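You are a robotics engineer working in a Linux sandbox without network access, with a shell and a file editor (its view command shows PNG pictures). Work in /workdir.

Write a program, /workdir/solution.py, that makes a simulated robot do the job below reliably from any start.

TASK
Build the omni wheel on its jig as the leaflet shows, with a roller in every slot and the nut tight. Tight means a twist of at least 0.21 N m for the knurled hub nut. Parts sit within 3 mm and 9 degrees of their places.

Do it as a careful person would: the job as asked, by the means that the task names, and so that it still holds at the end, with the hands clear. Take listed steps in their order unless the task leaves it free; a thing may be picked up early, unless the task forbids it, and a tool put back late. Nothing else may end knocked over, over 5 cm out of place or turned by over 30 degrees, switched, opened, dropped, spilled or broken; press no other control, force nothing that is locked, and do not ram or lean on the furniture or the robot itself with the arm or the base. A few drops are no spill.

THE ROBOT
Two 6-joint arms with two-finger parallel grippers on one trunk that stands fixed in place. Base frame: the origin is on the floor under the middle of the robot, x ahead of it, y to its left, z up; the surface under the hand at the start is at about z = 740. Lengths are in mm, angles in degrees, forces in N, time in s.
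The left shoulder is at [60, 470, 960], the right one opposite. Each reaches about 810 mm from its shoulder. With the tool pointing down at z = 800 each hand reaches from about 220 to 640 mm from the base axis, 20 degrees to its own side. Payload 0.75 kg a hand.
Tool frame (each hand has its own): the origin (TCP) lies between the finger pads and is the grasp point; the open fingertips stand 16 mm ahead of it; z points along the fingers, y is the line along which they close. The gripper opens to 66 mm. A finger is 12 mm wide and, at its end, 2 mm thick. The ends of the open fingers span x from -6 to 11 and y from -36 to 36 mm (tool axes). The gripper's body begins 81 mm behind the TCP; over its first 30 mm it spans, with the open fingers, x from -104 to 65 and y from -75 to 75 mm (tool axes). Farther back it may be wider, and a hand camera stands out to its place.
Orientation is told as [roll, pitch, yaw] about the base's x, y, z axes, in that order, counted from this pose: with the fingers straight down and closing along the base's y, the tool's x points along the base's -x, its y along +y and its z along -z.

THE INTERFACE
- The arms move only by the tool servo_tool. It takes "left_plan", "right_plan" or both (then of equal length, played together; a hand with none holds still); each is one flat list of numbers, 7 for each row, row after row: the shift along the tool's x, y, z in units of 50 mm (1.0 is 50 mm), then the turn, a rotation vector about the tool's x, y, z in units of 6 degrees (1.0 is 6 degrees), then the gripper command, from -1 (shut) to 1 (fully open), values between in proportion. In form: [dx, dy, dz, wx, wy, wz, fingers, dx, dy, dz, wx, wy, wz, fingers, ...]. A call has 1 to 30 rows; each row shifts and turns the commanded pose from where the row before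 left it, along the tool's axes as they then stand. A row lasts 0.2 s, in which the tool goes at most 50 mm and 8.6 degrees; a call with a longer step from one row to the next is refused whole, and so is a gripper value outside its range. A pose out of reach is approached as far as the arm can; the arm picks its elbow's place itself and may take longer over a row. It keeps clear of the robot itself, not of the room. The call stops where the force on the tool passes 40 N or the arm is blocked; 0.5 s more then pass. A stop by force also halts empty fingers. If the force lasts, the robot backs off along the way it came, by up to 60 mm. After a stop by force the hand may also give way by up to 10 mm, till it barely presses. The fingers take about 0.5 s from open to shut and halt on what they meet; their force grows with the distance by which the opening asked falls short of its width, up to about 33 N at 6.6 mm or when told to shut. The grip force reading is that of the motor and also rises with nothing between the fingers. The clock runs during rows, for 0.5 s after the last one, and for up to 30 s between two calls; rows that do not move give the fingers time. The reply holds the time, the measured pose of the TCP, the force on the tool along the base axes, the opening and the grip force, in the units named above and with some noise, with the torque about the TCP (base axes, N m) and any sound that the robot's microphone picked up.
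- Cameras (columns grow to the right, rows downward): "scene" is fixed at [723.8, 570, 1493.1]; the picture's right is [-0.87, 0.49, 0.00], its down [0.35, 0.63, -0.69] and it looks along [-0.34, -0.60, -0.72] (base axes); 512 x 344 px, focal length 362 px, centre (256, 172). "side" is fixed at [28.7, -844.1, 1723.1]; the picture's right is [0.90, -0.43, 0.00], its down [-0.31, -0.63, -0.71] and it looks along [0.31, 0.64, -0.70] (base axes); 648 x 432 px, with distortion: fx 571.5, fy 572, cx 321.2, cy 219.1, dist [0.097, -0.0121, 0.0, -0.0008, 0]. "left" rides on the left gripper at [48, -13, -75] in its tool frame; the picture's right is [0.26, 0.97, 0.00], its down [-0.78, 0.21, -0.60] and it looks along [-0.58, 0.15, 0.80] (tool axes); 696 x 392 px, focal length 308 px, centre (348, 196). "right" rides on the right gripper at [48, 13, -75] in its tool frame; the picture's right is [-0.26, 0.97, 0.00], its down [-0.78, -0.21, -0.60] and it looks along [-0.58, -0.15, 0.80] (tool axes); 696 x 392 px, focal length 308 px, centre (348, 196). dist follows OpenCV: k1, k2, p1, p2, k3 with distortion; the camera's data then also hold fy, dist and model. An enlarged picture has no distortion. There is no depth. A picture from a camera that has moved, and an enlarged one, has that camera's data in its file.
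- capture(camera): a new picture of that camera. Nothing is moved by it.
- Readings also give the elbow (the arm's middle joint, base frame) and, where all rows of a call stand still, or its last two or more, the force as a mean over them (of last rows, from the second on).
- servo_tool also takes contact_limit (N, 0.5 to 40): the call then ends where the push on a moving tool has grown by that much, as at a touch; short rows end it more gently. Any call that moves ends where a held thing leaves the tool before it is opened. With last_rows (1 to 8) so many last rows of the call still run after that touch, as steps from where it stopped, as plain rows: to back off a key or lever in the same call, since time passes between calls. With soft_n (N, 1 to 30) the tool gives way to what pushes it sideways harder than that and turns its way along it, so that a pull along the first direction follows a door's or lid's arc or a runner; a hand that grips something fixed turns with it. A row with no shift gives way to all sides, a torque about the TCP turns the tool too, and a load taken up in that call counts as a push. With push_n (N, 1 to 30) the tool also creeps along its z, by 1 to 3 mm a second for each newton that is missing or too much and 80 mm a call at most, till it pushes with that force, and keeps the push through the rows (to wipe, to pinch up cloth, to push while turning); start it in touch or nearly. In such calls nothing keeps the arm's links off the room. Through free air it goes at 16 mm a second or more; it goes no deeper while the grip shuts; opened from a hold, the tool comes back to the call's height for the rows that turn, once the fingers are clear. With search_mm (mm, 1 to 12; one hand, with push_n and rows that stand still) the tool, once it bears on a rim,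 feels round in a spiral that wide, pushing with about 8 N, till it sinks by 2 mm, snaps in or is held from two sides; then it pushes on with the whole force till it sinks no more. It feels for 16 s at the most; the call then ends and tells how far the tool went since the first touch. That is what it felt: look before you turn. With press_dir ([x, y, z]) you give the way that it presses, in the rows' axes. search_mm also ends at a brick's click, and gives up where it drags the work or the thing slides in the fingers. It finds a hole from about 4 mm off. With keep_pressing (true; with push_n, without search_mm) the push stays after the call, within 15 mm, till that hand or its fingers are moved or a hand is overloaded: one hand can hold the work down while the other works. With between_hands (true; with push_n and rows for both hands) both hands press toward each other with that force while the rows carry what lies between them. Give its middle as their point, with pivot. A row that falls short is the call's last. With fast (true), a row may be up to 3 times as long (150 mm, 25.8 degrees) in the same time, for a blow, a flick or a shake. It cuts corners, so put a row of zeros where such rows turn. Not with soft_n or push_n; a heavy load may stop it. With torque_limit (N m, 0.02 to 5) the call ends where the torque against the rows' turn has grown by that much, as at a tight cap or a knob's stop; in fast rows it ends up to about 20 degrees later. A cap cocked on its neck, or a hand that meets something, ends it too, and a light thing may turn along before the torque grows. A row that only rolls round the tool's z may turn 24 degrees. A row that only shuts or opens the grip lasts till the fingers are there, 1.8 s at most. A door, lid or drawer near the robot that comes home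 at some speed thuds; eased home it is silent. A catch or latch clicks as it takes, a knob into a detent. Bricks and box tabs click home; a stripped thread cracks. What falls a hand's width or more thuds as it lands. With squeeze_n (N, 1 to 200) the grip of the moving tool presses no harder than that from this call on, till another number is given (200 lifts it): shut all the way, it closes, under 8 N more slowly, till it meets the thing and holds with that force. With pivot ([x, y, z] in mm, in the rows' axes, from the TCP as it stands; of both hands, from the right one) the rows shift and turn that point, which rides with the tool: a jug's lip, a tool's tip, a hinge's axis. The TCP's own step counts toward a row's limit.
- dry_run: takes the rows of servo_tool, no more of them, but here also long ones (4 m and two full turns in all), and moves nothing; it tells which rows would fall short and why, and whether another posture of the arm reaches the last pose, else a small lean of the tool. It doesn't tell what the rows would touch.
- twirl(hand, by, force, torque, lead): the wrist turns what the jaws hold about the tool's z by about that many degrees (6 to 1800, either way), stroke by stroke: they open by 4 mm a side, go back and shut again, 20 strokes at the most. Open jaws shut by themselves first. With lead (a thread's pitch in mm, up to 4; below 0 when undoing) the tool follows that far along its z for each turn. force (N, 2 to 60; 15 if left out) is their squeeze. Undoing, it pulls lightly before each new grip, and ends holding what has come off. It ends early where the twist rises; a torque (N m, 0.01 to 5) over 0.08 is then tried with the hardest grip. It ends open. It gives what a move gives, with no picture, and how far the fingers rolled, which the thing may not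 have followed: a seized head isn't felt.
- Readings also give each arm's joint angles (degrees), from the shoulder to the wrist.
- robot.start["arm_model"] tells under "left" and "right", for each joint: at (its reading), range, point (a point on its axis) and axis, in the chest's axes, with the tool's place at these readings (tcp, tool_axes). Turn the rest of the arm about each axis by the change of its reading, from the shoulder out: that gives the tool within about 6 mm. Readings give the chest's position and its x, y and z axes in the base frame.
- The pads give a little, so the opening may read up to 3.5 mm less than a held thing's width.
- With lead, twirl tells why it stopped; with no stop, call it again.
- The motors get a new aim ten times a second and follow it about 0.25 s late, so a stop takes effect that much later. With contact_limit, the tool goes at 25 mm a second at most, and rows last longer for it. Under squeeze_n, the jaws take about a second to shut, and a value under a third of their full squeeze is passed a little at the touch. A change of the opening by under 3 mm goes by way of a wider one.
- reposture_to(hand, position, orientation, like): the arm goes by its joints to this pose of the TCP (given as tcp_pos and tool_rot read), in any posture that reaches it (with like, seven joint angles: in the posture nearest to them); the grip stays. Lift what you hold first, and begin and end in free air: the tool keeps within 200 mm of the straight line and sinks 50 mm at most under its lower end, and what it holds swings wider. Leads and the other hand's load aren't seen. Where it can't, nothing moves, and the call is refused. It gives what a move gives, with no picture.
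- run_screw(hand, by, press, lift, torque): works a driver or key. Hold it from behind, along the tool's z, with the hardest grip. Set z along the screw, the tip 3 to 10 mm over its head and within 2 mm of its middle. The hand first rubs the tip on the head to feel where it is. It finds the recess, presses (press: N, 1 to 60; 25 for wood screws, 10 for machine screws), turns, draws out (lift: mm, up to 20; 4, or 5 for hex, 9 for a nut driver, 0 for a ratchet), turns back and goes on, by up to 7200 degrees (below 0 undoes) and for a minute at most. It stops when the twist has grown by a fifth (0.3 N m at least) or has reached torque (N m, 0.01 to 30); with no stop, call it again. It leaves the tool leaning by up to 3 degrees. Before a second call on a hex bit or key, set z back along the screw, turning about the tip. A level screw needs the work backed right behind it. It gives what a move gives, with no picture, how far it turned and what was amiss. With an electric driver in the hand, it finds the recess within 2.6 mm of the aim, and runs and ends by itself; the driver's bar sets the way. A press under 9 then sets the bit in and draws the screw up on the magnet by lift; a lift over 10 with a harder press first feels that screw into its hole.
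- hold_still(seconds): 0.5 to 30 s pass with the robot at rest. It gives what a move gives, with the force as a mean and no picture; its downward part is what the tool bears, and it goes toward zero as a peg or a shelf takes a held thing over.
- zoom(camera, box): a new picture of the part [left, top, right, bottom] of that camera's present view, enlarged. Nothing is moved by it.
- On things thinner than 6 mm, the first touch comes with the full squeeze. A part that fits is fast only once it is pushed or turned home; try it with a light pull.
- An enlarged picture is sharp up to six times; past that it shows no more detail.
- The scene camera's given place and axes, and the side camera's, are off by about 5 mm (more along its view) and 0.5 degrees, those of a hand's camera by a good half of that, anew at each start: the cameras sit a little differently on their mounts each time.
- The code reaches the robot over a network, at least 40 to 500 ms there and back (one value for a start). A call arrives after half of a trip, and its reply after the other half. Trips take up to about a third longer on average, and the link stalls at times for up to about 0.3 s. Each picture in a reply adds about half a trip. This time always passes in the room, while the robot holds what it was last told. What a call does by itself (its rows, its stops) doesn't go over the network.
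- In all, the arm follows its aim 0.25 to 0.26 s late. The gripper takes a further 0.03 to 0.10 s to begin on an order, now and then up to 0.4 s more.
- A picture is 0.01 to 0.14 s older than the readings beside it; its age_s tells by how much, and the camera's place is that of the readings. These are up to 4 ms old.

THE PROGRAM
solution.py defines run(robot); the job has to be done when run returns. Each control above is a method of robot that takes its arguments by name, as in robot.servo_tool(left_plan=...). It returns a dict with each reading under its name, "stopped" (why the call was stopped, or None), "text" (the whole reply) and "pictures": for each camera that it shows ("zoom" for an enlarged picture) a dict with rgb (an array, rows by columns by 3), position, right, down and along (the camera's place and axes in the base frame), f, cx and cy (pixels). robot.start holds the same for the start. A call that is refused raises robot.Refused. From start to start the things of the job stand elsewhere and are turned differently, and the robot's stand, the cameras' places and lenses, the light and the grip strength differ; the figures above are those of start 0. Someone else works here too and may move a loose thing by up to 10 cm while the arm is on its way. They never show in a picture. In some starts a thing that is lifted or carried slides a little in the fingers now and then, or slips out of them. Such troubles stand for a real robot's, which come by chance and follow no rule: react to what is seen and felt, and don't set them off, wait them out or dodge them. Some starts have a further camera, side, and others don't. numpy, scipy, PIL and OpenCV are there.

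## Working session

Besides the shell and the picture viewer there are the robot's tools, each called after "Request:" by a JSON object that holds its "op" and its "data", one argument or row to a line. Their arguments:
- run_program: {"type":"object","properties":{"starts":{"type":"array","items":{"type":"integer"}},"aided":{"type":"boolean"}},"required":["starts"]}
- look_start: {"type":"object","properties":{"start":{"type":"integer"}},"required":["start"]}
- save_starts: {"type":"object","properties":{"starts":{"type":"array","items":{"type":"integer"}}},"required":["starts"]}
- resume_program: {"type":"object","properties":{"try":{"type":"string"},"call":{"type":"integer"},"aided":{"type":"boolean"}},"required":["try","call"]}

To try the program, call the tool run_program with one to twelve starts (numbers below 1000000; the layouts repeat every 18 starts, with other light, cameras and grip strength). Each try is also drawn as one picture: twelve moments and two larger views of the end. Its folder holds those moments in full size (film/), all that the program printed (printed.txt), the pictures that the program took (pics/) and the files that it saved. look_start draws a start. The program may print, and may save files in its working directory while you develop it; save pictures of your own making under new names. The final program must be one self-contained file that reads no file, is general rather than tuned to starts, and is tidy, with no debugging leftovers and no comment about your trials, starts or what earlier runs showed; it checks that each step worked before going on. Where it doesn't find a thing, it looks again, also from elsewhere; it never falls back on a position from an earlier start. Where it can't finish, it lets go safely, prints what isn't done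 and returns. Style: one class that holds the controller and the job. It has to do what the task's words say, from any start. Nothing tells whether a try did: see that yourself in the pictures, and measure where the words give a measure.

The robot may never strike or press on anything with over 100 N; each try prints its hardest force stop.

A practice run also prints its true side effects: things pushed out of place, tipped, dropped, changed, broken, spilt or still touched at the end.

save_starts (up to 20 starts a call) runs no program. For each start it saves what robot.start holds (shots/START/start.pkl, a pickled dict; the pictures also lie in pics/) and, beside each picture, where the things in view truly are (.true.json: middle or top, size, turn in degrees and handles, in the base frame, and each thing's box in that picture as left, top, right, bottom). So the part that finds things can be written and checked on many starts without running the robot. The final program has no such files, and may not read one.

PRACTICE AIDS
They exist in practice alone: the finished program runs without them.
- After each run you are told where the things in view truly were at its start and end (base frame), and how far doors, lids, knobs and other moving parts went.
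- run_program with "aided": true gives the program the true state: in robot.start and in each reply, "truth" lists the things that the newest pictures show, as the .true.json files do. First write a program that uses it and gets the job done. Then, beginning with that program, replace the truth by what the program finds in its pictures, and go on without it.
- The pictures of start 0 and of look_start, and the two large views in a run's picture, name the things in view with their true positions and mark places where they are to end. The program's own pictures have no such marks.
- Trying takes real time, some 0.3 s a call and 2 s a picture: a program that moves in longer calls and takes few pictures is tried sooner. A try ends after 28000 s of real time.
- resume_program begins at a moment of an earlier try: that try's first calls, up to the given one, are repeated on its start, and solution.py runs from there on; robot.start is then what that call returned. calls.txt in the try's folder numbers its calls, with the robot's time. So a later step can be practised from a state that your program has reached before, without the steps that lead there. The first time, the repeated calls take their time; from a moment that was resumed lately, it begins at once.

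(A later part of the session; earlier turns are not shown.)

```bash
cd /workdir && cat src/g_job.py
```

```text
    # --------------------------------------------------------------------------------- finding the parts

    def stand_by(self, hand):
        """Takes a hand to its post beside the jig, from where its camera watches the other hand."""
        post = self.viewpoint(hand, self.pose['jig'][:3, 3] + [0, 0, 35], 290, -SIDE[hand] * 105, 40)
        if norm(step_of(inv(self.pose[hand]) @ post)[:3]) > 15:
            self.arms[hand].grip = 1.0
            self.travel(hand, post)

    def look_over(self, hand, tool):
        self.travel(hand, tool)
        self.review(self.look(hand))
        for name in self.things:
            if self.is_loose(name):
                self.remember_place(name)

    def remember_place(self, name):
        place = self.on_table(name)
        self.homes.setdefault(name, place)
        if name in ROLLERS and place[2, 3] > ROLLER_HEIGHT - 3 and norm(place[:2, 3] - self.homes[name][:2, 3]) < 15:
            self.racks[name] = apply(shift(*place[:2, 3]), RACK_PATCH)

    def survey(self):
        """Looks over the table with both hands, which finds the things and calibrates the arms."""
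        self.start_estimate()
        self.tries['survey'] += 1
        views = SURVEY if self.tries['survey'] % 2 else SURVEY[::-1]
        for hand in HANDS:
            self.reposture(hand, view_from(hand, 300, 330, 1000, 30, 0))
        for hand in HANDS:
            self.find_fingers(self.look(hand))
            for view in views + SEARCH:
                if view in views or 'jig' not in self.things:
                    self.look_over(hand, view_from(hand, *view))
            if 'jig' not in self.things:
                raise self.Setback('the jig was not found')
            self.stand_by(hand)
            if self.refine([self.look(hand, self.pose['jig'][:3, 3], 110)], ['jig'])['jig'] < 0.5:
                self.things.clear()
                raise self.Setback(f'the {hand} camera does not show the jig where it should be')
        self.search()

    def search(self):
        """Looks for missing parts: round where they were last, then from one place after another."""
        views = []
        while self.lost:
            point = np.r_[self.lost.pop()[:2], TABLE_HEIGHT]
            for hand in sorted(HANDS, key=lambda hand: norm(point - self.arms[hand].shoulder)):
                views.append((hand, self.viewpoint(hand, point, 280, bearing(self.arms[hand].shoulder - point), 62)))
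        views += [(hand, view_from(hand, *view)) for group in (SURVEY[::-1], SEARCH) for hand in HANDS for view in group]
        for hand, tool in views:
            if len(self.things) < len(PARTS) and self.ease(hand, tool, 0) > 0:
                self.stand_by(OTHER[hand])
                self.look_over(hand, tool)

    def refine(self, pictures, names, rough=0.0):
        shares = self.fit(pictures, names, rough=rough)
        self.log('refine', shares, pictures=pictures, names=names)
        return shares

    def top_plate(self):
        return [name for name in ('spoked plate', 'slotted plate') if name in self.seated][:1]

    def landmarks(self):
        """The things on the jig that are large and plain enough to steer by."""
        return ['jig'] + self.top_plate() + ['hub'] * ('hub' in self.seated and 'nut' not in self.seated)

    def watch(self, hand, point, radius):
        """Pictures of a place from both hands. The parts on the jig may have moved within their play."""
        pictures = [self.look(camera, point, radius) for camera in (hand, OTHER[hand])]
        for name in PLAY.keys() & self.seated.keys():
            self.loosen(name, PLAY[name])
        for plate in self.top_plate():
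            before, parent = self.snapshot(), self.frames[plate].parent
            share = self.fit(pictures, ['jig', plate], rough=1.5)[plate]
            self.restore(before)
            if share < 0.6:
                poses = inv(self.pose[parent]) @ self.pose[plate] @ spin('z', [-10, -5, 5, 10])
                found = self.best_fit(pictures, plate, parent, poses, [0.5, 0.5, 0.5, 1, 1, 3], ['jig'], rough=1.5)
                self.log('follow', plate, share, found)
                if found < 0.6:
                    self.restore(before)
        return pictures

    def locate(self, hand, name, anew):
        """Takes a close look at a part that is to be picked up; anew allows for its having moved."""
        kind, picture, before = self.things[name], self.close_up(hand, name), self.snapshot()
        if anew and self.is_loose(name):
            spread = [30, 30, 2, 0, 2, 15] if kind == 'roller' else [30, 30, 0, 0, 0, KINDS[kind].stride]
            poses = self.on_table(name) @ spin('z', yaws_of(kind))
            share = self.best_fit([picture], name, 'table', poses, spread, near=3, rough=2.5)
        else:
            self.loosen(name, [0.3, 0.3, 0.1, 0, 0, 0.3])
            share = self.fit([picture], [name] + self.landmarks() * self.is_astray(name), near=3, rough=1.0)[name]
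        seen, coloured = self.shows(picture, name)
        self.log('locate', name, share, seen, coloured, self.on_table(name)[:3, 3], pictures=[picture], names=[name, hand])
        if share < KINDS[kind].share * (1 if anew else 0.7) + 0.2 * (coloured < 0.3):
            self.restore(before)
            self.forget(name)
            raise self.Setback(f'the {kind} is no longer where it was')

    # --------------------------------------------------------------------------------- mounting a part

    def choose(self, seat, names):
        """The best plan to fill a seat; its own hand comes first, and parts that are near and untried."""
        for hands in ([seat.hand], [OTHER[seat.hand]]) if seat.hand else (HANDS,):
            plans = []
            for hand in hands:
                names.sort(key=lambda name: (self.tries[hand, name], norm(self.pose[name][:2, 3] - self.arms[hand].shoulder[:2])))
                plans += itertools.islice(filter(None, (self.plan(hand, name, seat) for name in names)), 1)
            if plans:
                return max(plans, key=lambda plan: plan.merit - self.tries[plan.hand, plan.name])
        for name in filter(self.is_loose, names):
            self.forget(name)
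        raise self.Setback(f'no {seat.kind} is to be had')

    def take(self, seat, names):
        """Picks up one of the named parts for the seat and gives the plan by which it is held."""
        plan = self.choose(seat, names)
        hand, name = plan.hand, plan.name

        def tool():
            return self.pose[name] @ plan.taken @ plan.grasp

        self.stand_by(OTHER[hand])
        for _ in range(4):
            planned = tool()
            self.log('plan', hand, name, plan.merit, plan.room, plan.drop, plan.width, self.readings_for(hand, planned))
            self.arms[hand].grip = grip_for(plan.width)
            self.travel(hand, shift(z=HOVER - NEARLY) @ backed_off(planned, NEARLY))
            self.locate(hand, name, anew=True)
            moved = step_of(inv(planned) @ tool())
            if norm(moved[:3]) < 5 and norm(moved[3:]) < 8:
                break
            plan = self.plan(hand, name, seat)
            if plan is None:
                raise self.Setback(f'the {seat.kind} cannot be reached')
        self.straight(hand, backed_off(tool(), NEARLY))
        self.locate(hand, name, anew=False)
        self.settle(hand, backed_off(tool(), NEARLY), within=1.0, upright=3)
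        self.straight(hand, backed_off(tool(), 0.5), stride=5)
        self.tries[hand, name] += 1
        for rise in (0, 1.5):
            plan.grasp = inv(self.pose[name] @ plan.taken) @ shift(z=rise) @ tool()
            self.settle(hand, tool(), within=0.8, tries=3, upright=1.5)
            self.log('grasp', step_of(inv(tool()) @ self.pose[hand]))
            self.set_fingers(hand, 0, SQUEEZE)
            self.log('shut', self.arms[hand].width, self.reply[hand + '_grip_force'])
            if self.holds(hand, name, 1.3):
                break
            self.set_fingers(hand, plan.width)
        else:
            raise self.Setback(f'the fingers did not take the {seat.kind} cleanly')
        lift, self.arms[hand].plan = self.way_out(name), plan
        if self.is_loose(name):
            self.homes[name] = self.on_table(name)
        self.attach(name, hand, shift(*FINGERTIP), [1.5, 0.3, 1.5, 1, 3, 1],
                    rest=shift(*np.negative(FINGERTIP)) @ inv(plan.grasp))
        self.update_poses()
        self.straight(hand, shift(z=lift) @ self.pose[hand], learn=False)
        return plan

    def holds(self, hand, name, tolerance):
        return abs(self.arms[hand].width + PAD_GIVE - KINDS[self.things[name]].width) < tolerance

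    def way_out(self, name):
        """How far a part has to be lifted to be free, also of the stud."""
        x, y, z = (inv(self.pose['jig']) @ self.pose[name])[:3, 3]
        return max(LIFT, STUD_TOP + 10 - z) if np.hypot(x, y) < 10 and name != 'hub' else LIFT

    def measure(self, hand, seat):
        """Measures the held part against the wheel, with the cameras of both hands."""
        name = self.held_by(hand)
        if not self.holds(hand, name, 3.5):
            raise self.Setback(f'the {seat.kind} is no longer in the fingers')
        self.attach(name, hand, shift(*FINGERTIP), [2.5, 0.5, 2.5, 1.5, 5, 1.5],
                    rest=shift(*np.negative(FINGERTIP)) @ inv(self.pose[hand]) @ self.pose[name])
        model = self.model_of(name)
        ends = apply(self.pose[name], model.middle), (self.pose[seat.parent] @ seat.pose)[:3, 3]
        pictures = self.watch(hand, np.mean(ends, 0), max(model.radius, 30) + norm(ends[0] - ends[1]) / 2)
        held, before = inv(self.pose[hand]) @ self.pose[name], self.snapshot()
        share = self.refine(pictures, self.landmarks() + [name], rough=1.5)[name]
        if share < KINDS[seat.kind].share:
            self.restore(before)
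            poses = shift(*FINGERTIP) @ spin('y', [0, -15, 15, -30, 30]) @ shift(*np.negative(FINGERTIP)) @ held
            share = self.best_fit(pictures, name, hand, poses, [5, 5, 5, 6, 6, 6], self.landmarks(), near=8, rough=2.5)
        self.log('in hand', share, step_of(inv(self.pose[name]) @ self.pose[hand] @ inv(self.arms[hand].plan.grasp)), self.doubt(name, seat.parent), pictures=pictures * int(share < 0.5), names=[name])

    def tool_at(self, plan, height):
        """The hand's pose with its part at that height over the seat."""
        part = self.pose[plan.seat.parent] @ shift(z=height) @ plan.seat.pose @ plan.set
        return part @ inv(self.pose[plan.name]) @ self.pose[plan.hand]

    def height_of(self, plan):
        return (inv(self.pose[plan.seat.parent]) @ self.pose[plan.name])[2, 3] - plan.seat.pose[2, 3]

    def bring_over(self, plan):
        """Carries the held part to above its seat and measures how it lies in the fingers."""
        for _ in range(3):
            self.travel(plan.hand, self.tool_at(plan, plan.seat.gates[0] + 10))
            self.measure(plan.hand, plan.seat)
            slid = step_of(inv(self.pose[plan.name] @ plan.grasp) @ self.pose[plan.hand])
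            if norm(slid[:3]) < 4 and norm(slid[3:]) < 10:
                return
            self.replan(plan, plan.seat)

    def line_up(self, plan, height):
        origin, within = (inv(self.pose[plan.hand]) @ self.pose[plan.name])[:3, 3], plan.seat.within
        self.straight(plan.hand, self.tool_at(plan, height))
        self.settle(plan.hand, self.tool_at(plan, height), within, origin, upright=2.5 / within)

    def wiggle(self, plan, height, radius):
        """Circles the held part and rocks it to and fro, pressing it down toward that height."""
        time = np.linspace(0, 2 * np.pi, 21)[1:]
        reach, axis = radius * np.abs(np.sin(time / 2)) ** 0.7, shift(*self.pose[plan.name][:3, 3])
        sway = shift(reach * np.cos(2 * time), reach * np.sin(2 * time)) @ axis @ spin('z', 2.5 * np.sin(3 * time)) @ inv(axis)
        self.drive(plan.hand, self.readings_for(plan.hand, sway @ self.tool_at(plan, height)), learn=False)

    def pass_gate(self, plan, gate):
        """Leads the held part past a rim. Where it catches it is wiggled, or lifted and measured anew."""
        below, through = max(gate - 6, plan.drop), max(gate - 2.5, 2)
        for attempt in range(5):
            self.line_up(plan, gate + 3)
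            self.straight(plan.hand, self.tool_at(plan, below), stride=4.5, learn=False)
            self.log('gate', gate, self.height_of(plan), step_of(inv(self.tool_at(plan, below)) @ self.pose[plan.hand]), self.reply[plan.hand + '_contact_force'])
            if self.height_of(plan) > through and plan.seat.kind != 'roller':
                self.wiggle(plan, below, 2 + attempt / 2)
                self.log('wiggled', gate, self.height_of(plan), step_of(inv(self.tool_at(plan, below)) @ self.pose[plan.hand]), self.reply[plan.hand + '_contact_force'])
            if self.height_of(plan) < through:
                return
            self.straight(plan.hand, self.tool_at(plan, gate + 5), learn=False)
            self.measure(plan.hand, plan.seat)
        raise self.Setback(f'the {plan.seat.kind} does not go in')

    def lower(self, plan):
        """Takes the held part the rest of the way down."""
        for press in (0, 4):
            left = self.height_of(plan) - plan.drop
            if left > 1.5:
                self.straight(plan.hand, self.tool_at(plan, plan.drop - min(left, press)), stride=5, learn=False)
        self.log('down', self.height_of(plan), step_of(inv(self.tool_at(plan, plan.drop)) @ self.pose[plan.hand]))

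    def let_go(self, plan):
        self.set_fingers(plan.hand, plan.parting)
        self.attach(plan.name, plan.seat.parent, plan.seat.pose @ plan.set, [1, 1, 2, 2, 2, 3])
        self.withdraw(plan.hand, plan.seat.gates[0] + 8)

    def withdraw(self, hand, lift):
        """Draws open fingers off a part and up."""
        clear = backed_off(self.pose[hand], 12)
        path = np.r_[slide(self.pose[hand], clear, 3), slide(clear, shift(z=lift) @ clear, 2 + int(lift / 10))]
        self.drive(hand, self.readings_for(hand, path), learn=False)

    def sits(self, pictures, seat, name):
        """Whether the pictures show a part in its place; one that they do not show at all is forgotten."""
        about, place = KINDS[seat.kind], inv(self.pose[seat.parent]) @ self.pose[name]
        others = [other for other in self.landmarks() if other != name]
        share = self.best_fit(pictures, name, seat.parent, [place], [1, 1, 2, 2, 2, 3], others, rough=1.5)
        if share < about.share:
            poses = [place @ shift(z=z) @ spin(axis, angle) for z, size in ((0, 0), (4, 6), (8, 20))
                     for axis in 'xy' for angle in {size, -size}]
            share = self.best_fit(pictures, name, seat.parent, poses[1:], [3, 3, 3, 8, 8, 8], near=4, rough=2.5)
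        off = inv(self.pose[seat.parent] @ seat.pose) @ self.pose[name]
        if seat.kind == 'roller':
            askew = np.degrees(np.arccos(min(abs(off[0, 0]), 1))) / 8
        else:
            askew = max(tilt(off) / 2.5, abs(wrap(bearing(off[:2, 0]), about.period)) / 8 if about.period else 0)
        self.log('sits', name, share, off[:3, 3], askew, pictures=pictures, names=others + [name])
        if share < about.share:
            self.forget(name)
        return name in self.things and norm(off[:3, 3]) < 2 and askew < 1

    def check(self, seat, name, hand):
        """Notes a part as seated if both cameras show it so."""
        model = self.model_of(name)
        if not self.sits(self.watch(hand, apply(self.pose[name], model.middle), model.radius + 20), seat, name):
            raise self.Setback(f'the {seat.label} does not sit in its place')
        self.seated[seat.label] = name

    def view_wheel(self):
        """Pictures of the whole wheel from both posts."""
        for hand in HANDS:
            self.stand_by(hand)
        pictures = self.watch(HANDS[0], apply(self.pose['hub'], [0, 0, 28]), 62)
        self.refine(pictures, self.landmarks(), rough=1.5)
        return pictures

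    def inspect(self, seats):
        """Sees that the parts of these seats are still in them."""
        pictures = self.view_wheel()
        for seat in seats:
            if not self.sits(pictures, seat, self.seated[seat.label]):
                del self.seated[seat.label]
                raise self.Setback(f'the {seat.label} is no longer in its place')

    def mount(self, seat, names):
        if seat.kind == 'roller':
            azimuth = 30 * round((seat.azimuth - bearing(self.pose[seat.parent][:2, 0])) / 30)
            seat.pose = spin('z', azimuth) @ shift(52.3, 0, 12) @ spin('z', 90)
        plan = self.take(seat, names)
        self.bring_over(plan)
        for gate in seat.gates:
            self.pass_gate(plan, gate)
        self.lower(plan)
        if seat.kind == 'nut':
            self.start_nut(plan.hand)
        else:
            self.let_go(plan)
            self.check(seat, plan.name, plan.hand)
```

```bash
cd /workdir && cat src/g_nut.py src/h_run.py; cat dbg.py nutexp.py dev.py; cat mock.py /tmp/m.py
```

```text
    # --------------------------------------------------------------------------------- the nut

    def nut_height(self):
        return (inv(self.pose['hub']) @ self.pose['nut'])[2, 3]

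    def wheel_turn(self):
        """By how much the plates, which have some play, are turned against the jig."""
        return wrap(bearing((inv(self.pose['jig']) @ self.pose['spoked plate'])[:2, 0]), 30)

    def round_stud(self, headings, heights, grasp):
        return self.pose['hub'] @ shift(z=heights) @ spin('z', headings) @ grasp

    def stroke_for(self, hand, grasps):
        """The grasp with which the hand swings farthest round the stud, and that swing."""
        hub, strokes = self.pose['hub'], []
        headings = np.arange(-90, 91) + bearing(hub[:3, 3] - self.arms[hand].shoulder) - bearing(hub[:3, 0])
        for grasp in grasps:
            joints = np.array([self.readings_for(hand, self.round_stud(headings, height, grasp))
                               for height in (NUT_HOME, NUT_START)])
            fine = ((joint_room(joints) > 2) & (joints[..., 2] > 42)).all(0)
            if fine[90]:
                ends = np.r_[-1, np.flatnonzero(~fine), len(fine)]
                first, last = headings[ends[ends > 90].min() - 1], headings[ends[ends < 90].max() + 1]
                strokes.append(Record(hand=hand, grasp=grasp, middle=(first + last) / 2, span=first - last))
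        if not strokes:
            raise self.Setback(f'the {hand} hand cannot turn the nut')
        return max(strokes, key=lambda stroke: stroke.span)

    def place_in(self, stroke):
        """The hand's angle off the stroke's middle, and its height on the stud."""
        pose = inv(self.round_stud(stroke.middle, 0, shift())) @ self.pose[stroke.hand] @ inv(stroke.grasp)
        return np.array([bearing(pose[:2, 0]), pose[2, 3]])

    def swing(self, stroke, angle, height, stride=5.0, **options):
        """Takes the hand round the stud to that angle off the stroke's middle, and to that height."""
        start = self.place_in(stroke)
        way = [angle, height] - start
        time = np.linspace(0, 1, int(np.abs(way).max() / stride) + 3)[1:]
        angles, heights = (start + np.outer((time + time ** 2 * (3 - 2 * time)) / 2, way)).T
        tools = self.round_stud(stroke.middle + angles, heights, stroke.grasp)
        self.drive(stroke.hand, self.readings_for(stroke.hand, tools), **options)

    def see_nut(self, hand, expected):
        """Measures how high the nut stands on the stud. One that is not yet threaded may have fallen off."""
        pictures = self.watch(hand, apply(self.pose['hub'], [0, 0, 45]), 45)
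        before = self.snapshot()
        for heights in ([expected], np.arange(NUT_HOME, NUT_START + 2, 2)):
            share = self.best_fit(pictures, 'nut', 'hub', shift(z=heights), [0.3, 0.3, 1.5, 1, 1, 0],
                                  self.landmarks(), rough=1.0)
            self.log('nut', expected, self.nut_height(), share, self.wheel_turn(), self.state[self.frames['hub'].at], pictures=pictures * int(share < 0.6), names=['nut', 'spoked plate'])
            if share > KINDS['nut'].share:
                return self.nut_height()
            self.restore(before)
        if expected > NUT_START - 0.5:
            self.forget(self.seated.pop('nut'))
        raise self.Setback('the nut is not to be seen on the stud')

    def start_nut(self, hand):
        """Turns the held nut back and then into the thread, and lets go of it."""
        stroke = self.stroke_for(hand, [inv(self.pose['nut']) @ self.pose[hand]])
        self.swing(stroke, stroke.span / 2, NUT_START - 1.5, learn=False)
        self.attach('nut', 'hub', shift(z=NUT_START), np.zeros(6))
        self.seated['nut'], self.turner = 'nut', hand
        self.swing(stroke, -stroke.span / 2, NUT_START - 2, learn=False)
        self.set_fingers(hand, KINDS['nut'].width + TURNING_GAP)
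        self.withdraw(hand, 10)

    def grip_round_stud(self, hand, tool, width, squeeze):
        """Shuts the fingers on a part of that width, and on nothing else."""
        corner = PAD[1] * [1, 0, 1]
        for _ in range(4):
            if self.settle(hand, tool, 1.3, corner, tries=5, upright=1.5) > 2:
                continue
            self.set_fingers(hand, 0, squeeze)
            miss = apply(self.pose[hand], corner) - apply(tool, corner)
            self.log('grip', miss, self.arms[hand].width, self.reply[hand + '_grip_force'])
            if -4 < self.arms[hand].width - width < 0.6 and norm(miss) < 5:
                return
            self.set_fingers(hand, width + TURNING_GAP)
            self.see_nut(hand, self.nut_height())
        raise self.Setback('the fingers do not get a hold for turning')

    def turn(self, stroke, kind, height, angle, limit=TWIST, squeeze=HARDEST):
        """Turns a part on the stud, clockwise for an angle over 0; tells whether the twist stopped it."""
        hand, width = stroke.hand, KINDS[kind].width
        self.swing(stroke, angle / 2, height, stride=7)
        self.grip_round_stud(hand, self.round_stud(stroke.middle + angle / 2, height, stroke.grasp), width, squeeze)
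        level = min(self.place_in(stroke)[1], height + 1) - 0.7 - PITCH * angle / 360
        try:
            self.swing(stroke, -angle / 2, level, learn=False, torque_limit=limit)
        except self.Setback:
            if 'torque' not in str(self.reply['stopped']):
                raise
        self.log('turn', angle, limit, stroke, level)
        stopped, self.hold = bool(self.reply['stopped']), self.reply[hand + '_grip_force']
        self.set_fingers(hand, width + TURNING_GAP)
        return stopped

    def reach_round_nut(self):
        """Brings the open fingers round the nut and gives the stroke for turning it."""
        hand = self.turner
        stroke = self.stroke_for(hand, TURNING_GRASPS)
        self.stand_by(OTHER[hand])
        self.arms[hand].grip = grip_for(KINDS['nut'].width + TURNING_GAP)
        self.travel(hand, self.round_stud(stroke.middle, self.nut_height() + 22, stroke.grasp))
        height = self.see_nut(hand, self.nut_height())
        self.settle(hand, self.round_stud(stroke.middle, height + 20, stroke.grasp), 1.0, upright=3)
        self.straight(hand, self.round_stud(stroke.middle, height, stroke.grasp), stride=5)
        return stroke

    def run_down(self, stroke):
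        """Spins the nut down until about a turn is left; one that sticks is turned back a little."""
        height, advance, idle = self.nut_height(), PITCH * stroke.span / 360, 0
        while height > NUT_NEAR:
            count, before = int(np.clip((height - NUT_NEAR) / advance, 1, 3)), height
            for done in range(count):
                self.turn(stroke, 'nut', height - done * advance, stroke.span)
            height = self.see_nut(stroke.hand, height - count * advance)
            idle = idle + 1 if before - height < 0.3 * count * advance else 0
            if idle == 3:
                for _ in range(3):
                    self.turn(stroke, 'nut', height, -stroke.span, 2 * TWIST)
                raise self.Setback('the nut does not run down')

    def tighten(self, stroke):
        """Turns the nut until the twist has stopped it twice, or until it stays put in the hardest grip.

        Weak fingers slip under the full twist, so while the nut stays put less is asked, down to what is due.
        """
        mark = height = self.nut_height()
        stops = slips = 0
        while stops < 2 and slips < 6:
            angle = SHORT_STROKE if self.snug else stroke.span
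            stopped = self.turn(stroke, 'nut', height, angle, max(TWIST - 0.03 * slips, DUE_TWIST))
            height = self.see_nut(stroke.hand, height)
            if stopped:
                stops += 1
            elif mark - height < 0.5 * PITCH * stroke.span / 360:
                slips += 1
            else:
                mark, stops, slips = height, 0, 0
            self.snug = self.snug or stops + slips > 0
        if height > NUT_HOME + 1.2:
            raise self.Setback('the nut binds before it is home')
        if not stops and self.hold * TWIST_PER_NEWTON < DUE_TWIST:
            raise self.Setback('the fingers slip on the nut before it is tight')

    def screw(self):
        """Screws the nut tight. The plates creep along with it, so they are first turned against it."""
        stroke = self.reach_round_nut()
        self.run_down(stroke)
        self.log('checkpoint', 'near')
        if self.wheel_turn() < -1:
            self.turn(stroke, 'spoked plate', BOSS_HEIGHT, self.wheel_turn() - 7, squeeze=SQUEEZE)
            self.see_nut(stroke.hand, self.nut_height())
        self.tighten(stroke)
        if self.wheel_turn() < -5:
            self.turn(stroke, 'nut', self.nut_height(), -5, squeeze=GENTLE)
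        self.withdraw(stroke.hand, 30)

    # --------------------------------------------------------------------------------- the job

    def put_back(self, hand):
        """Sets the held part down where it was found."""
        plan = self.arms[hand].plan
        seat = seat_for(self.things[plan.name], 'table', self.homes[plan.name], [5], 1.5)
        self.straight(hand, shift(z=self.way_out(plan.name)) @ self.pose[hand], learn=False)
        self.replan(plan, seat)
        self.bring_over(plan)
        self.line_up(plan, 7)
        self.lower(plan)
        self.let_go(plan)

    def put_down(self, hand):
        """Lowers the held part where it is, until it bears on something or is at the table."""
        name = self.held_by(hand)
        height = apply(self.on_table(name), self.model_of(name).corners)[:, 2].min()
        self.attempt(self.straight, hand, shift(z=-height) @ self.pose[hand], learn=False, contact_limit=20)

    def clear_hand(self, hand):
        """Leaves a hand empty and away from the things. A part lost over the jig may be in its seat."""
        arm = self.arms[hand]
        self.send(hand, [arm.aim] * 3)
        for way in (self.put_back, self.put_back, self.put_down):
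            if self.held_by(hand) and self.holds(hand, self.held_by(hand), 3.5):
                self.attempt(way, hand)
        name, low = self.held_by(hand), self.on_table(hand)[2, 3] < 100
        if name:
            self.forget(name)
        if arm.grip == -1:
            self.set_fingers(hand, max(arm.width + 8, 26))
        if low:
            self.withdraw(hand, 30)
        if name and arm.plan.seat.parent != 'table' and norm(self.lost[-1][:2] - self.pose['jig'][:2, 3]) < 80:
            seat = arm.plan.seat
            self.things[name] = seat.kind
            self.attach(name, seat.parent, seat.pose @ arm.plan.set, np.zeros(6))
            self.update_poses()
            self.check(seat, name, hand)

    def unused(self, kind):
        return [name for name in NAMES[kind] if name in self.things and name not in self.seated.values()]

    def fill(self, seat):
        """Mounts a part in a seat. Before the rollers are covered, all of them are looked at again."""
        self.log('checkpoint', seat.label)
        if self.lost or not self.unused(seat.kind):
            self.search()
        astray = list(filter(self.is_astray, self.unused(seat.kind)))
        if seat.kind == 'spoked plate':
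            if astray:
                self.put_back(self.take(seat, astray).hand)
            self.inspect([seat for seat in SEATS if seat.kind in ('slotted plate', 'roller')])
        self.mount(seat, astray or self.unused(seat.kind))

    def close_wheel(self):
        """Screws the nut tight and sees that the wheel then stands true on its jig."""
        self.screw()
        self.view_wheel()
        wheel = inv(self.pose['jig']) @ self.pose['spoked plate']
        self.log('checkpoint', 'wheel', wheel[:3, 3], tilt(wheel), self.wheel_turn())
        if norm(wheel[:3, 3] - [0, 0, WHEEL_HEIGHT]) > 2.5 or tilt(wheel) > 3 or abs(self.wheel_turn()) > 8:
            raise self.Setback('the wheel does not stand true on its jig')
        self.closed = True

    def empty_seats(self):
        return [seat for seat in SEATS if seat.label not in self.seated]

    def advance(self):
        """Does the next step of the job."""
        if 'jig' not in self.things:
            self.survey()
        elif self.empty_seats():
            self.fill(self.empty_seats()[0])
        else:
            self.close_wheel()

    def attempt(self, step, *arguments, **options):
        """Runs a step and tells whether it worked."""
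        try:
            step(*arguments, **options)
        except (self.Setback, self.robot.Refused, np.linalg.LinAlgError) as setback:
            print(f'Setback: {setback}')
            self.log('SETBACK', setback)
            return False
        return True

    def build(self):
        """Does the job. A step that fails is tried anew with cleared hands, up to so many times."""
        setbacks = Counter()
        while not self.closed and max(setbacks.values(), default=0) < PATIENCE:
            if not self.attempt(self.advance):
                setbacks[len(self.seated)] += 1
                for hand in HANDS:
                    if not self.attempt(self.clear_hand, hand):
                        self.attempt(self.clear_hand, hand)
        for hand in HANDS if 'jig' in self.things else ():
            self.attempt(self.stand_by, hand)
        undone = [f'mounting the {seat.label}' for seat in self.empty_seats()]
        undone += [] if self.closed else ['tightening the nut on a wheel that stands true']
        print('Not done: ' + ', '.join(undone) if undone else 'The wheel is built and its nut is tight.')


def run(robot):
    WheelBuilder(robot).build()
from core import *
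import core,pickle,time,os,traceback
np.set_printoptions(precision=2,suppress=True,linewidth=190)
def overlay(b,pic,names,scale=1,text=''):
    im=cv2.resize(pic.rgb[...,::-1],None,fx=scale,fy=scale,interpolation=cv2.INTER_CUBIC)
    for t in b.trace([pic],[n for n in names if n in b.things or n in HANDS],400):
        for u in (b.pixels_of(t,t.normals)[0]+0.5)*scale-0.5:
            cv2.circle(im,(int(round(u[0]*8)),int(round(u[1]*8))),5,(255,0,255) if t.name in HANDS else (0,255,0),-1,cv2.LINE_AA,3)
    cv2.putText(im,text,(3,im.shape[0]-6),0,0.5,(0,0,0),3);cv2.putText(im,text,(3,im.shape[0]-6),0,0.5,(255,255,255),1)
    return im
class Recorder:
    """wraps the robot: counts calls and keeps every reply"""
    def __init__(s,robot,n=0): s.r=robot;s.start=robot.start;s.Refused=robot.Refused;s.n=n;s.log=[];s.truth=robot.start.get('truth')
    def __getattr__(s,k):
        f=getattr(s.r,k)
        def g(**a):
            s.n+=1;r=f(**a)
            if r.get('truth'): s.truth=r['truth']
            s.log.append((s.n,k,a,r));return r
        return g
def fmt(w):
    if isinstance(w,dict): return '{'+' '.join(f'{k}:{fmt(v)}' for k,v in w.items())+'}'
    if isinstance(w,(float,np.floating)): return f'{w:.2f}'
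    if isinstance(w,(list,tuple,np.ndarray)) and len(w) and not isinstance(w[0],str): return '['+' '.join(f'{x:.2f}' for x in np.ravel(w))+']'
    return str(w)
class Dev(WheelBuilder):
    extra=True
    def log(s,*words,pictures=(),names=()):
        with open('log.txt','a') as f: print(s.robot.n,*map(fmt,words),file=f)
        os.makedirs('o',exist_ok=True)
        for p in pictures:
            if isinstance(p,str):
                if not s.extra: continue
                m=s.model_of(names[0]);p=s.look(p,apply(s.pose[names[0]],m.middle),min(m.radius,40)+20)
            cv2.imwrite(f'o/{s.robot.n:04d}_{words[0].replace(" ","")}_{p.camera}.jpg',overlay(s,p,names,1,f'{s.robot.n} {words[0]} {p.camera}'),[1,92])
        if words[0]=='checkpoint':
            pickle.dump({k:v for k,v in s.__dict__.items() if k not in('robot','models','reply')},open(f'ck_{s.robot.n}.pkl','wb'))
    def look(s,camera,point=None,radius=0.0):
        p=super().look(camera,point,radius)
        os.makedirs('s',exist_ok=True)
        pickle.dump({k:v for k,v in s.__dict__.items() if k not in('robot','models','lenses','reply')},open(f's/{s.robot.n}.pkl','wb'))
        return p
def start(robot,cls=Dev,run=None,call=0):
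    R=Recorder(robot,call)
    if run is None: return cls(R)
    b=cls.__new__(cls);b.robot=R;b.models={kind: mesh(about.solids) for kind, about in KINDS.items()}
    b.__dict__.update(pickle.load(open(f'/workdir/runs/{run}/ck_{call}.pkl','rb')));return b
def guarded(b,f):
    t=time.process_time()
    try: f()
    except Exception:
        b.log('EXC',traceback.format_exc());print(traceback.format_exc()[-600:])
    b.log('checkpoint','end, cpu',time.process_time()-t)
    pickle.dump((b.robot.start,[(n,k,a,{x:y for x,y in r.items() if x!='pictures'}) for n,k,a,r in b.robot.log]),open('log.pkl','wb'))
from dbg import *
def load(robot,cls,run,call,ck):
    R=Recorder(robot,call)
    b=cls.__new__(cls);b.robot=R;b.models={kind: mesh(about.solids) for kind, about in KINDS.items()}
    b.__dict__.update(pickle.load(open(f'/workdir/runs/{run}/ck_{ck}.pkl','rb')))
    if call!=ck: b.__dict__.update(pickle.load(open(f'/workdir/runs/{run}/s/{call}.pkl','rb')))
    if not hasattr(b,'tries'): b.tries=Counter()
    b.update_poses();return b
class Exp(Dev):
    depth=0.0
    def true(s):
        out=[]
        for t in s.robot.truth or []:
            k={'hexagon hub':('H',60),'slotted plate':('L',30),'spoked plate':('P',30)}.get(t['name'])
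            if k and abs(t['centre'][0]-565)<15 and abs(t['centre'][1])<15:
                out.append(f"{k[0]}({t['centre'][0]-565:.0f},{t['centre'][1]:.0f},{t['centre'][2]:.0f} y{wrap(t['yaw']-90,k[1]):.0f} t{t['tilt']})")
        return ' '.join(out)
    def twist(s,hand):
        lever=(s.pose[hand][:3,3]-s.pose['hub'][:3,3])/1000
        return s.reply[hand+'_wrist_torque'][2]+cross(lever,np.array(s.reply[hand+'_contact_force']))[2]
    def log(s,*w,**k):
        if w[0]=='turn':
            _,angle,limit,st,level=w;hand=st.hand;r=s.reply
            head=bearing((inv(s.round_stud(st.middle,0,shift()))@s.pose[hand]@inv(st.grasp))[:2,0]);goal=s.round_stud(st.middle+head,level,st.grasp)
            e=apply(s.pose[hand],(8.5,0,16))-apply(goal,(8.5,0,16));e=e@s.round_stud(st.middle+head,0,shift())[:3,:3]
            snd=[l for l in r['text'].split('\n') if 'sound' in l.lower() or 'crack' in l.lower() or 'click' in l.lower()]
            w=('turn',angle,'lim',limit,'got',angle/2-head,'e',e,'M',s.twist(hand),'F',r[hand+'_contact_force'],'w',r[hand+'_width'],r[hand+'_grip_force'],'STOP' if r['stopped'] else '',' '.join(snd),s.true())
        super().log(*w,**k)
class Torque(Exp):
    def tighten(b,st):
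        hand=st.hand;S=st.span/2-3
        def span(tag,way,squeeze,n=6):
            z=b.see_nut(hand,b.nut_height())
            b.swing(st,way*S,z,stride=7)
            b.grip_round_stud(hand,b.round_stud(st.middle+way*S,z,st.grasp),30,squeeze)
            h=min(b.place_in(st)[1],z+1)-.7;M=[];A=np.linspace(way*S,-way*S,n+1)
            for a0,a1 in zip(A,A[1:]):
                b.drive(hand,b.readings_for(hand,b.round_stud(st.middle+np.linspace(a0,a1,4)[1:],h,st.grasp)),learn=False,rest=0)
                M.append(b.twist(hand))
            b.log('Y',tag,z,'M',M,'w',b.arms[hand].width,b.reply[hand+'_grip_force'],b.true());b.set_fingers(hand,40)
            return np.array(M)
        def ramp(tag,squeeze,base):
            for k in range(8):
                M=span(tag,1,squeeze)
                if base is None: base=M
                if (M-base)[-3:].mean()>0.12: break
            return base
        base=ramp('in weak',22.5,None)
        for k in range(5): b.turn(st,'nut',b.nut_height(),45,1.0,22.5)
        for k in range(4): span('out',-1,HARDEST)
        ramp('in strong',HARDEST,base)
        for k in range(5): b.turn(st,'nut',b.nut_height(),45,0.3)
        for k in range(4): span('out',-1,HARDEST)
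        ramp('in strong',HARDEST,base)
        for k in range(5): b.turn(st,'nut',b.nut_height(),45,1.0)
        for k in range(4): span('out',-1,HARDEST)
"""development helpers: build core.py, overlays"""
import glob,sys,os,pickle,time
def build():
    s=''.join(open(f).read() for f in sorted(glob.glob('/workdir/src/*.py')))
    open('/workdir/core.py','w').write(s);return s
if __name__=='__main__': build()
"""kinematic stand-in for smoke tests of the job logic (no vision, no contact)"""
from dbg import *
class Fake:
    class Refused(Exception): pass
    def __init__(s,b):
        s.b=b;s.n=0;s.aim={h:b.arms[h].aim.copy() for h in HANDS};s.j={h:b.arms[h].joints.copy() for h in HANDS};s.w={h:66.0 for h in HANDS};s.t=0;s.start={};s.log=[];s.turned=0;s.hook=None
    def reply(s,stopped=None):
        r=dict(stopped=stopped,text='',time_s=s.t)
        for h in HANDS:
            T=joint_frames(s.b.arms[h].shoulder,s.j[h])[-1]
            r[h+'_tcp_pos']=T[:3,3];r[h+'_tool_rot']=Rotation.from_matrix((T@DOWN)[:3,:3]).as_euler('xyz',degrees=True)
            r[h+'_width']=s.w[h];r[h+'_grip_force']=0.;r[h+'_contact_force']=[0,0,0];r[h+'_wrist_torque']=[0,0,0]
        return r
    def servo_tool(s,**a):
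        s.n+=1;stop=None
        for h in HANDS:
            if h+'_plan' not in a: continue
            rows=np.reshape(a[h+'_plan'],(-1,7));assert len(rows)<=30 and np.isfinite(rows).all()
            for r in rows:
                s.aim[h]=s.aim[h]@motion(r[:6]*[50,50,50,6,6,6]);s.t+=.2
            q=joints_for(s.b.arms[h].shoulder,s.aim[h]);assert np.isfinite(q).all(),'out of reach'
            s.j[h]=q-friction_lag(q,s.b.arms[h].way)
            g=rows[-1,6]
            if g>-1: s.w[h]=(g+1)*33
            elif not s.b.held_by(h):
                tip=apply(s.b.pose[h],FINGERTIP);n=min((n for n in s.b.things if n!='jig'),key=lambda n:norm(apply(s.b.pose[n],s.b.model_of(n).middle)-tip))
                s.w[h]=KINDS[s.b.things[n]].width-0.9
            if 'torque_limit' in a:
                s.turned+=1
                if s.turned>getattr(s,'strokes',28): stop='the torque has grown';s.aim[h]=joint_frames(s.b.arms[h].shoulder,s.j[h])[-1]
            if s.hook: stop=s.hook(s,h,a) or stop
        s.t+=.7
        return s.reply(stop)
    def reposture_to(s,hand,position,orientation):
        s.n+=1;T=shift(*position);T[:3,:3]=Rotation.from_euler('xyz',orientation,degrees=True).as_matrix();s.aim[hand]=T@DOWN
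        s.j[hand]=joints_for(s.b.arms[hand].shoulder,s.aim[hand]);return s.reply()
def mock(cls,ck,quiet=('settle','refine','checkpoint','grasp','shut','locate','gate','down','in hand')):
    class M(cls):
        share=staticmethod(lambda name:0.8)
        def log(s,*w,pictures=(),names=()):
            if w[0] not in quiet: print(s.robot.n,*map(fmt,w))
        def look(s,camera,point=None,radius=0.):
            s.robot.n+=1;s.update_poses();return Record(camera=camera)
        def fit(s,pictures,names,near=0,rough=0):
            s.update_poses();return {n:s.share(n) for n in names}
        def shows(s,p,n): return 1.,1.
        def review(s,p): pass
    b=M.__new__(M);b.models={k:mesh(a.solids) for k,a in KINDS.items()}
    b.__dict__.update(pickle.load(open(ck,'rb')));b.robot=Fake(b);b.reply=b.robot.reply();return b
import sys,glob,os;sys.path.insert(0,'/workdir');os.chdir('/tmp')
from mock import *
from nutexp import Exp
ck='/workdir/runs/020_start3/ck_18.pkl'
b=mock(Exp,ck,quiet=('settle','refine','checkpoint','grasp','shut','locate','gate','down','in hand','plan','sits','grip','turn'));b.lost=[];b.tries=Counter();b.closed=False;b.snug=False;b.hold=20.
for a in b.arms.values(): a.held_up=np.zeros(6)
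ev={3:'slip',9:'slip',14:'stop',20:'stop'};cnt=[0]
def hook(s,h,a):
    if b.held_by(h) and len(a[h+'_plan'])>70:
        cnt[0]+=1;e=ev.get(cnt[0])
        if e: 
            s.aim[h]=joint_frames(b.arms[h].shoulder,s.j[h])[-1]
            if e=='slip':
                s.w[h]=0.;n=b.held_by(h);b._back=(n,b.things[n])
            return e
b.robot.hook=hook
def review(p):
    if getattr(b,'_back',None) and b._back[0] not in b.things:
        n,k=b._back;b.things[n]=k;b.attach(n,'table',b.homes[n],np.zeros(6));b.update_poses()
b.review=review
see=b.see_nut
b.see_nut=lambda h,z:see(h,max(62-b.robot.turned*0.28,54.6))
yaw=iter([-3,-3,-6,0,0,0]);real=b.wheel_turn
import inspect
b.wheel_turn=lambda:next(yaw) if inspect.stack()[1].function=='screw' else real()
b.build();print(b.robot.t,b.closed)
```

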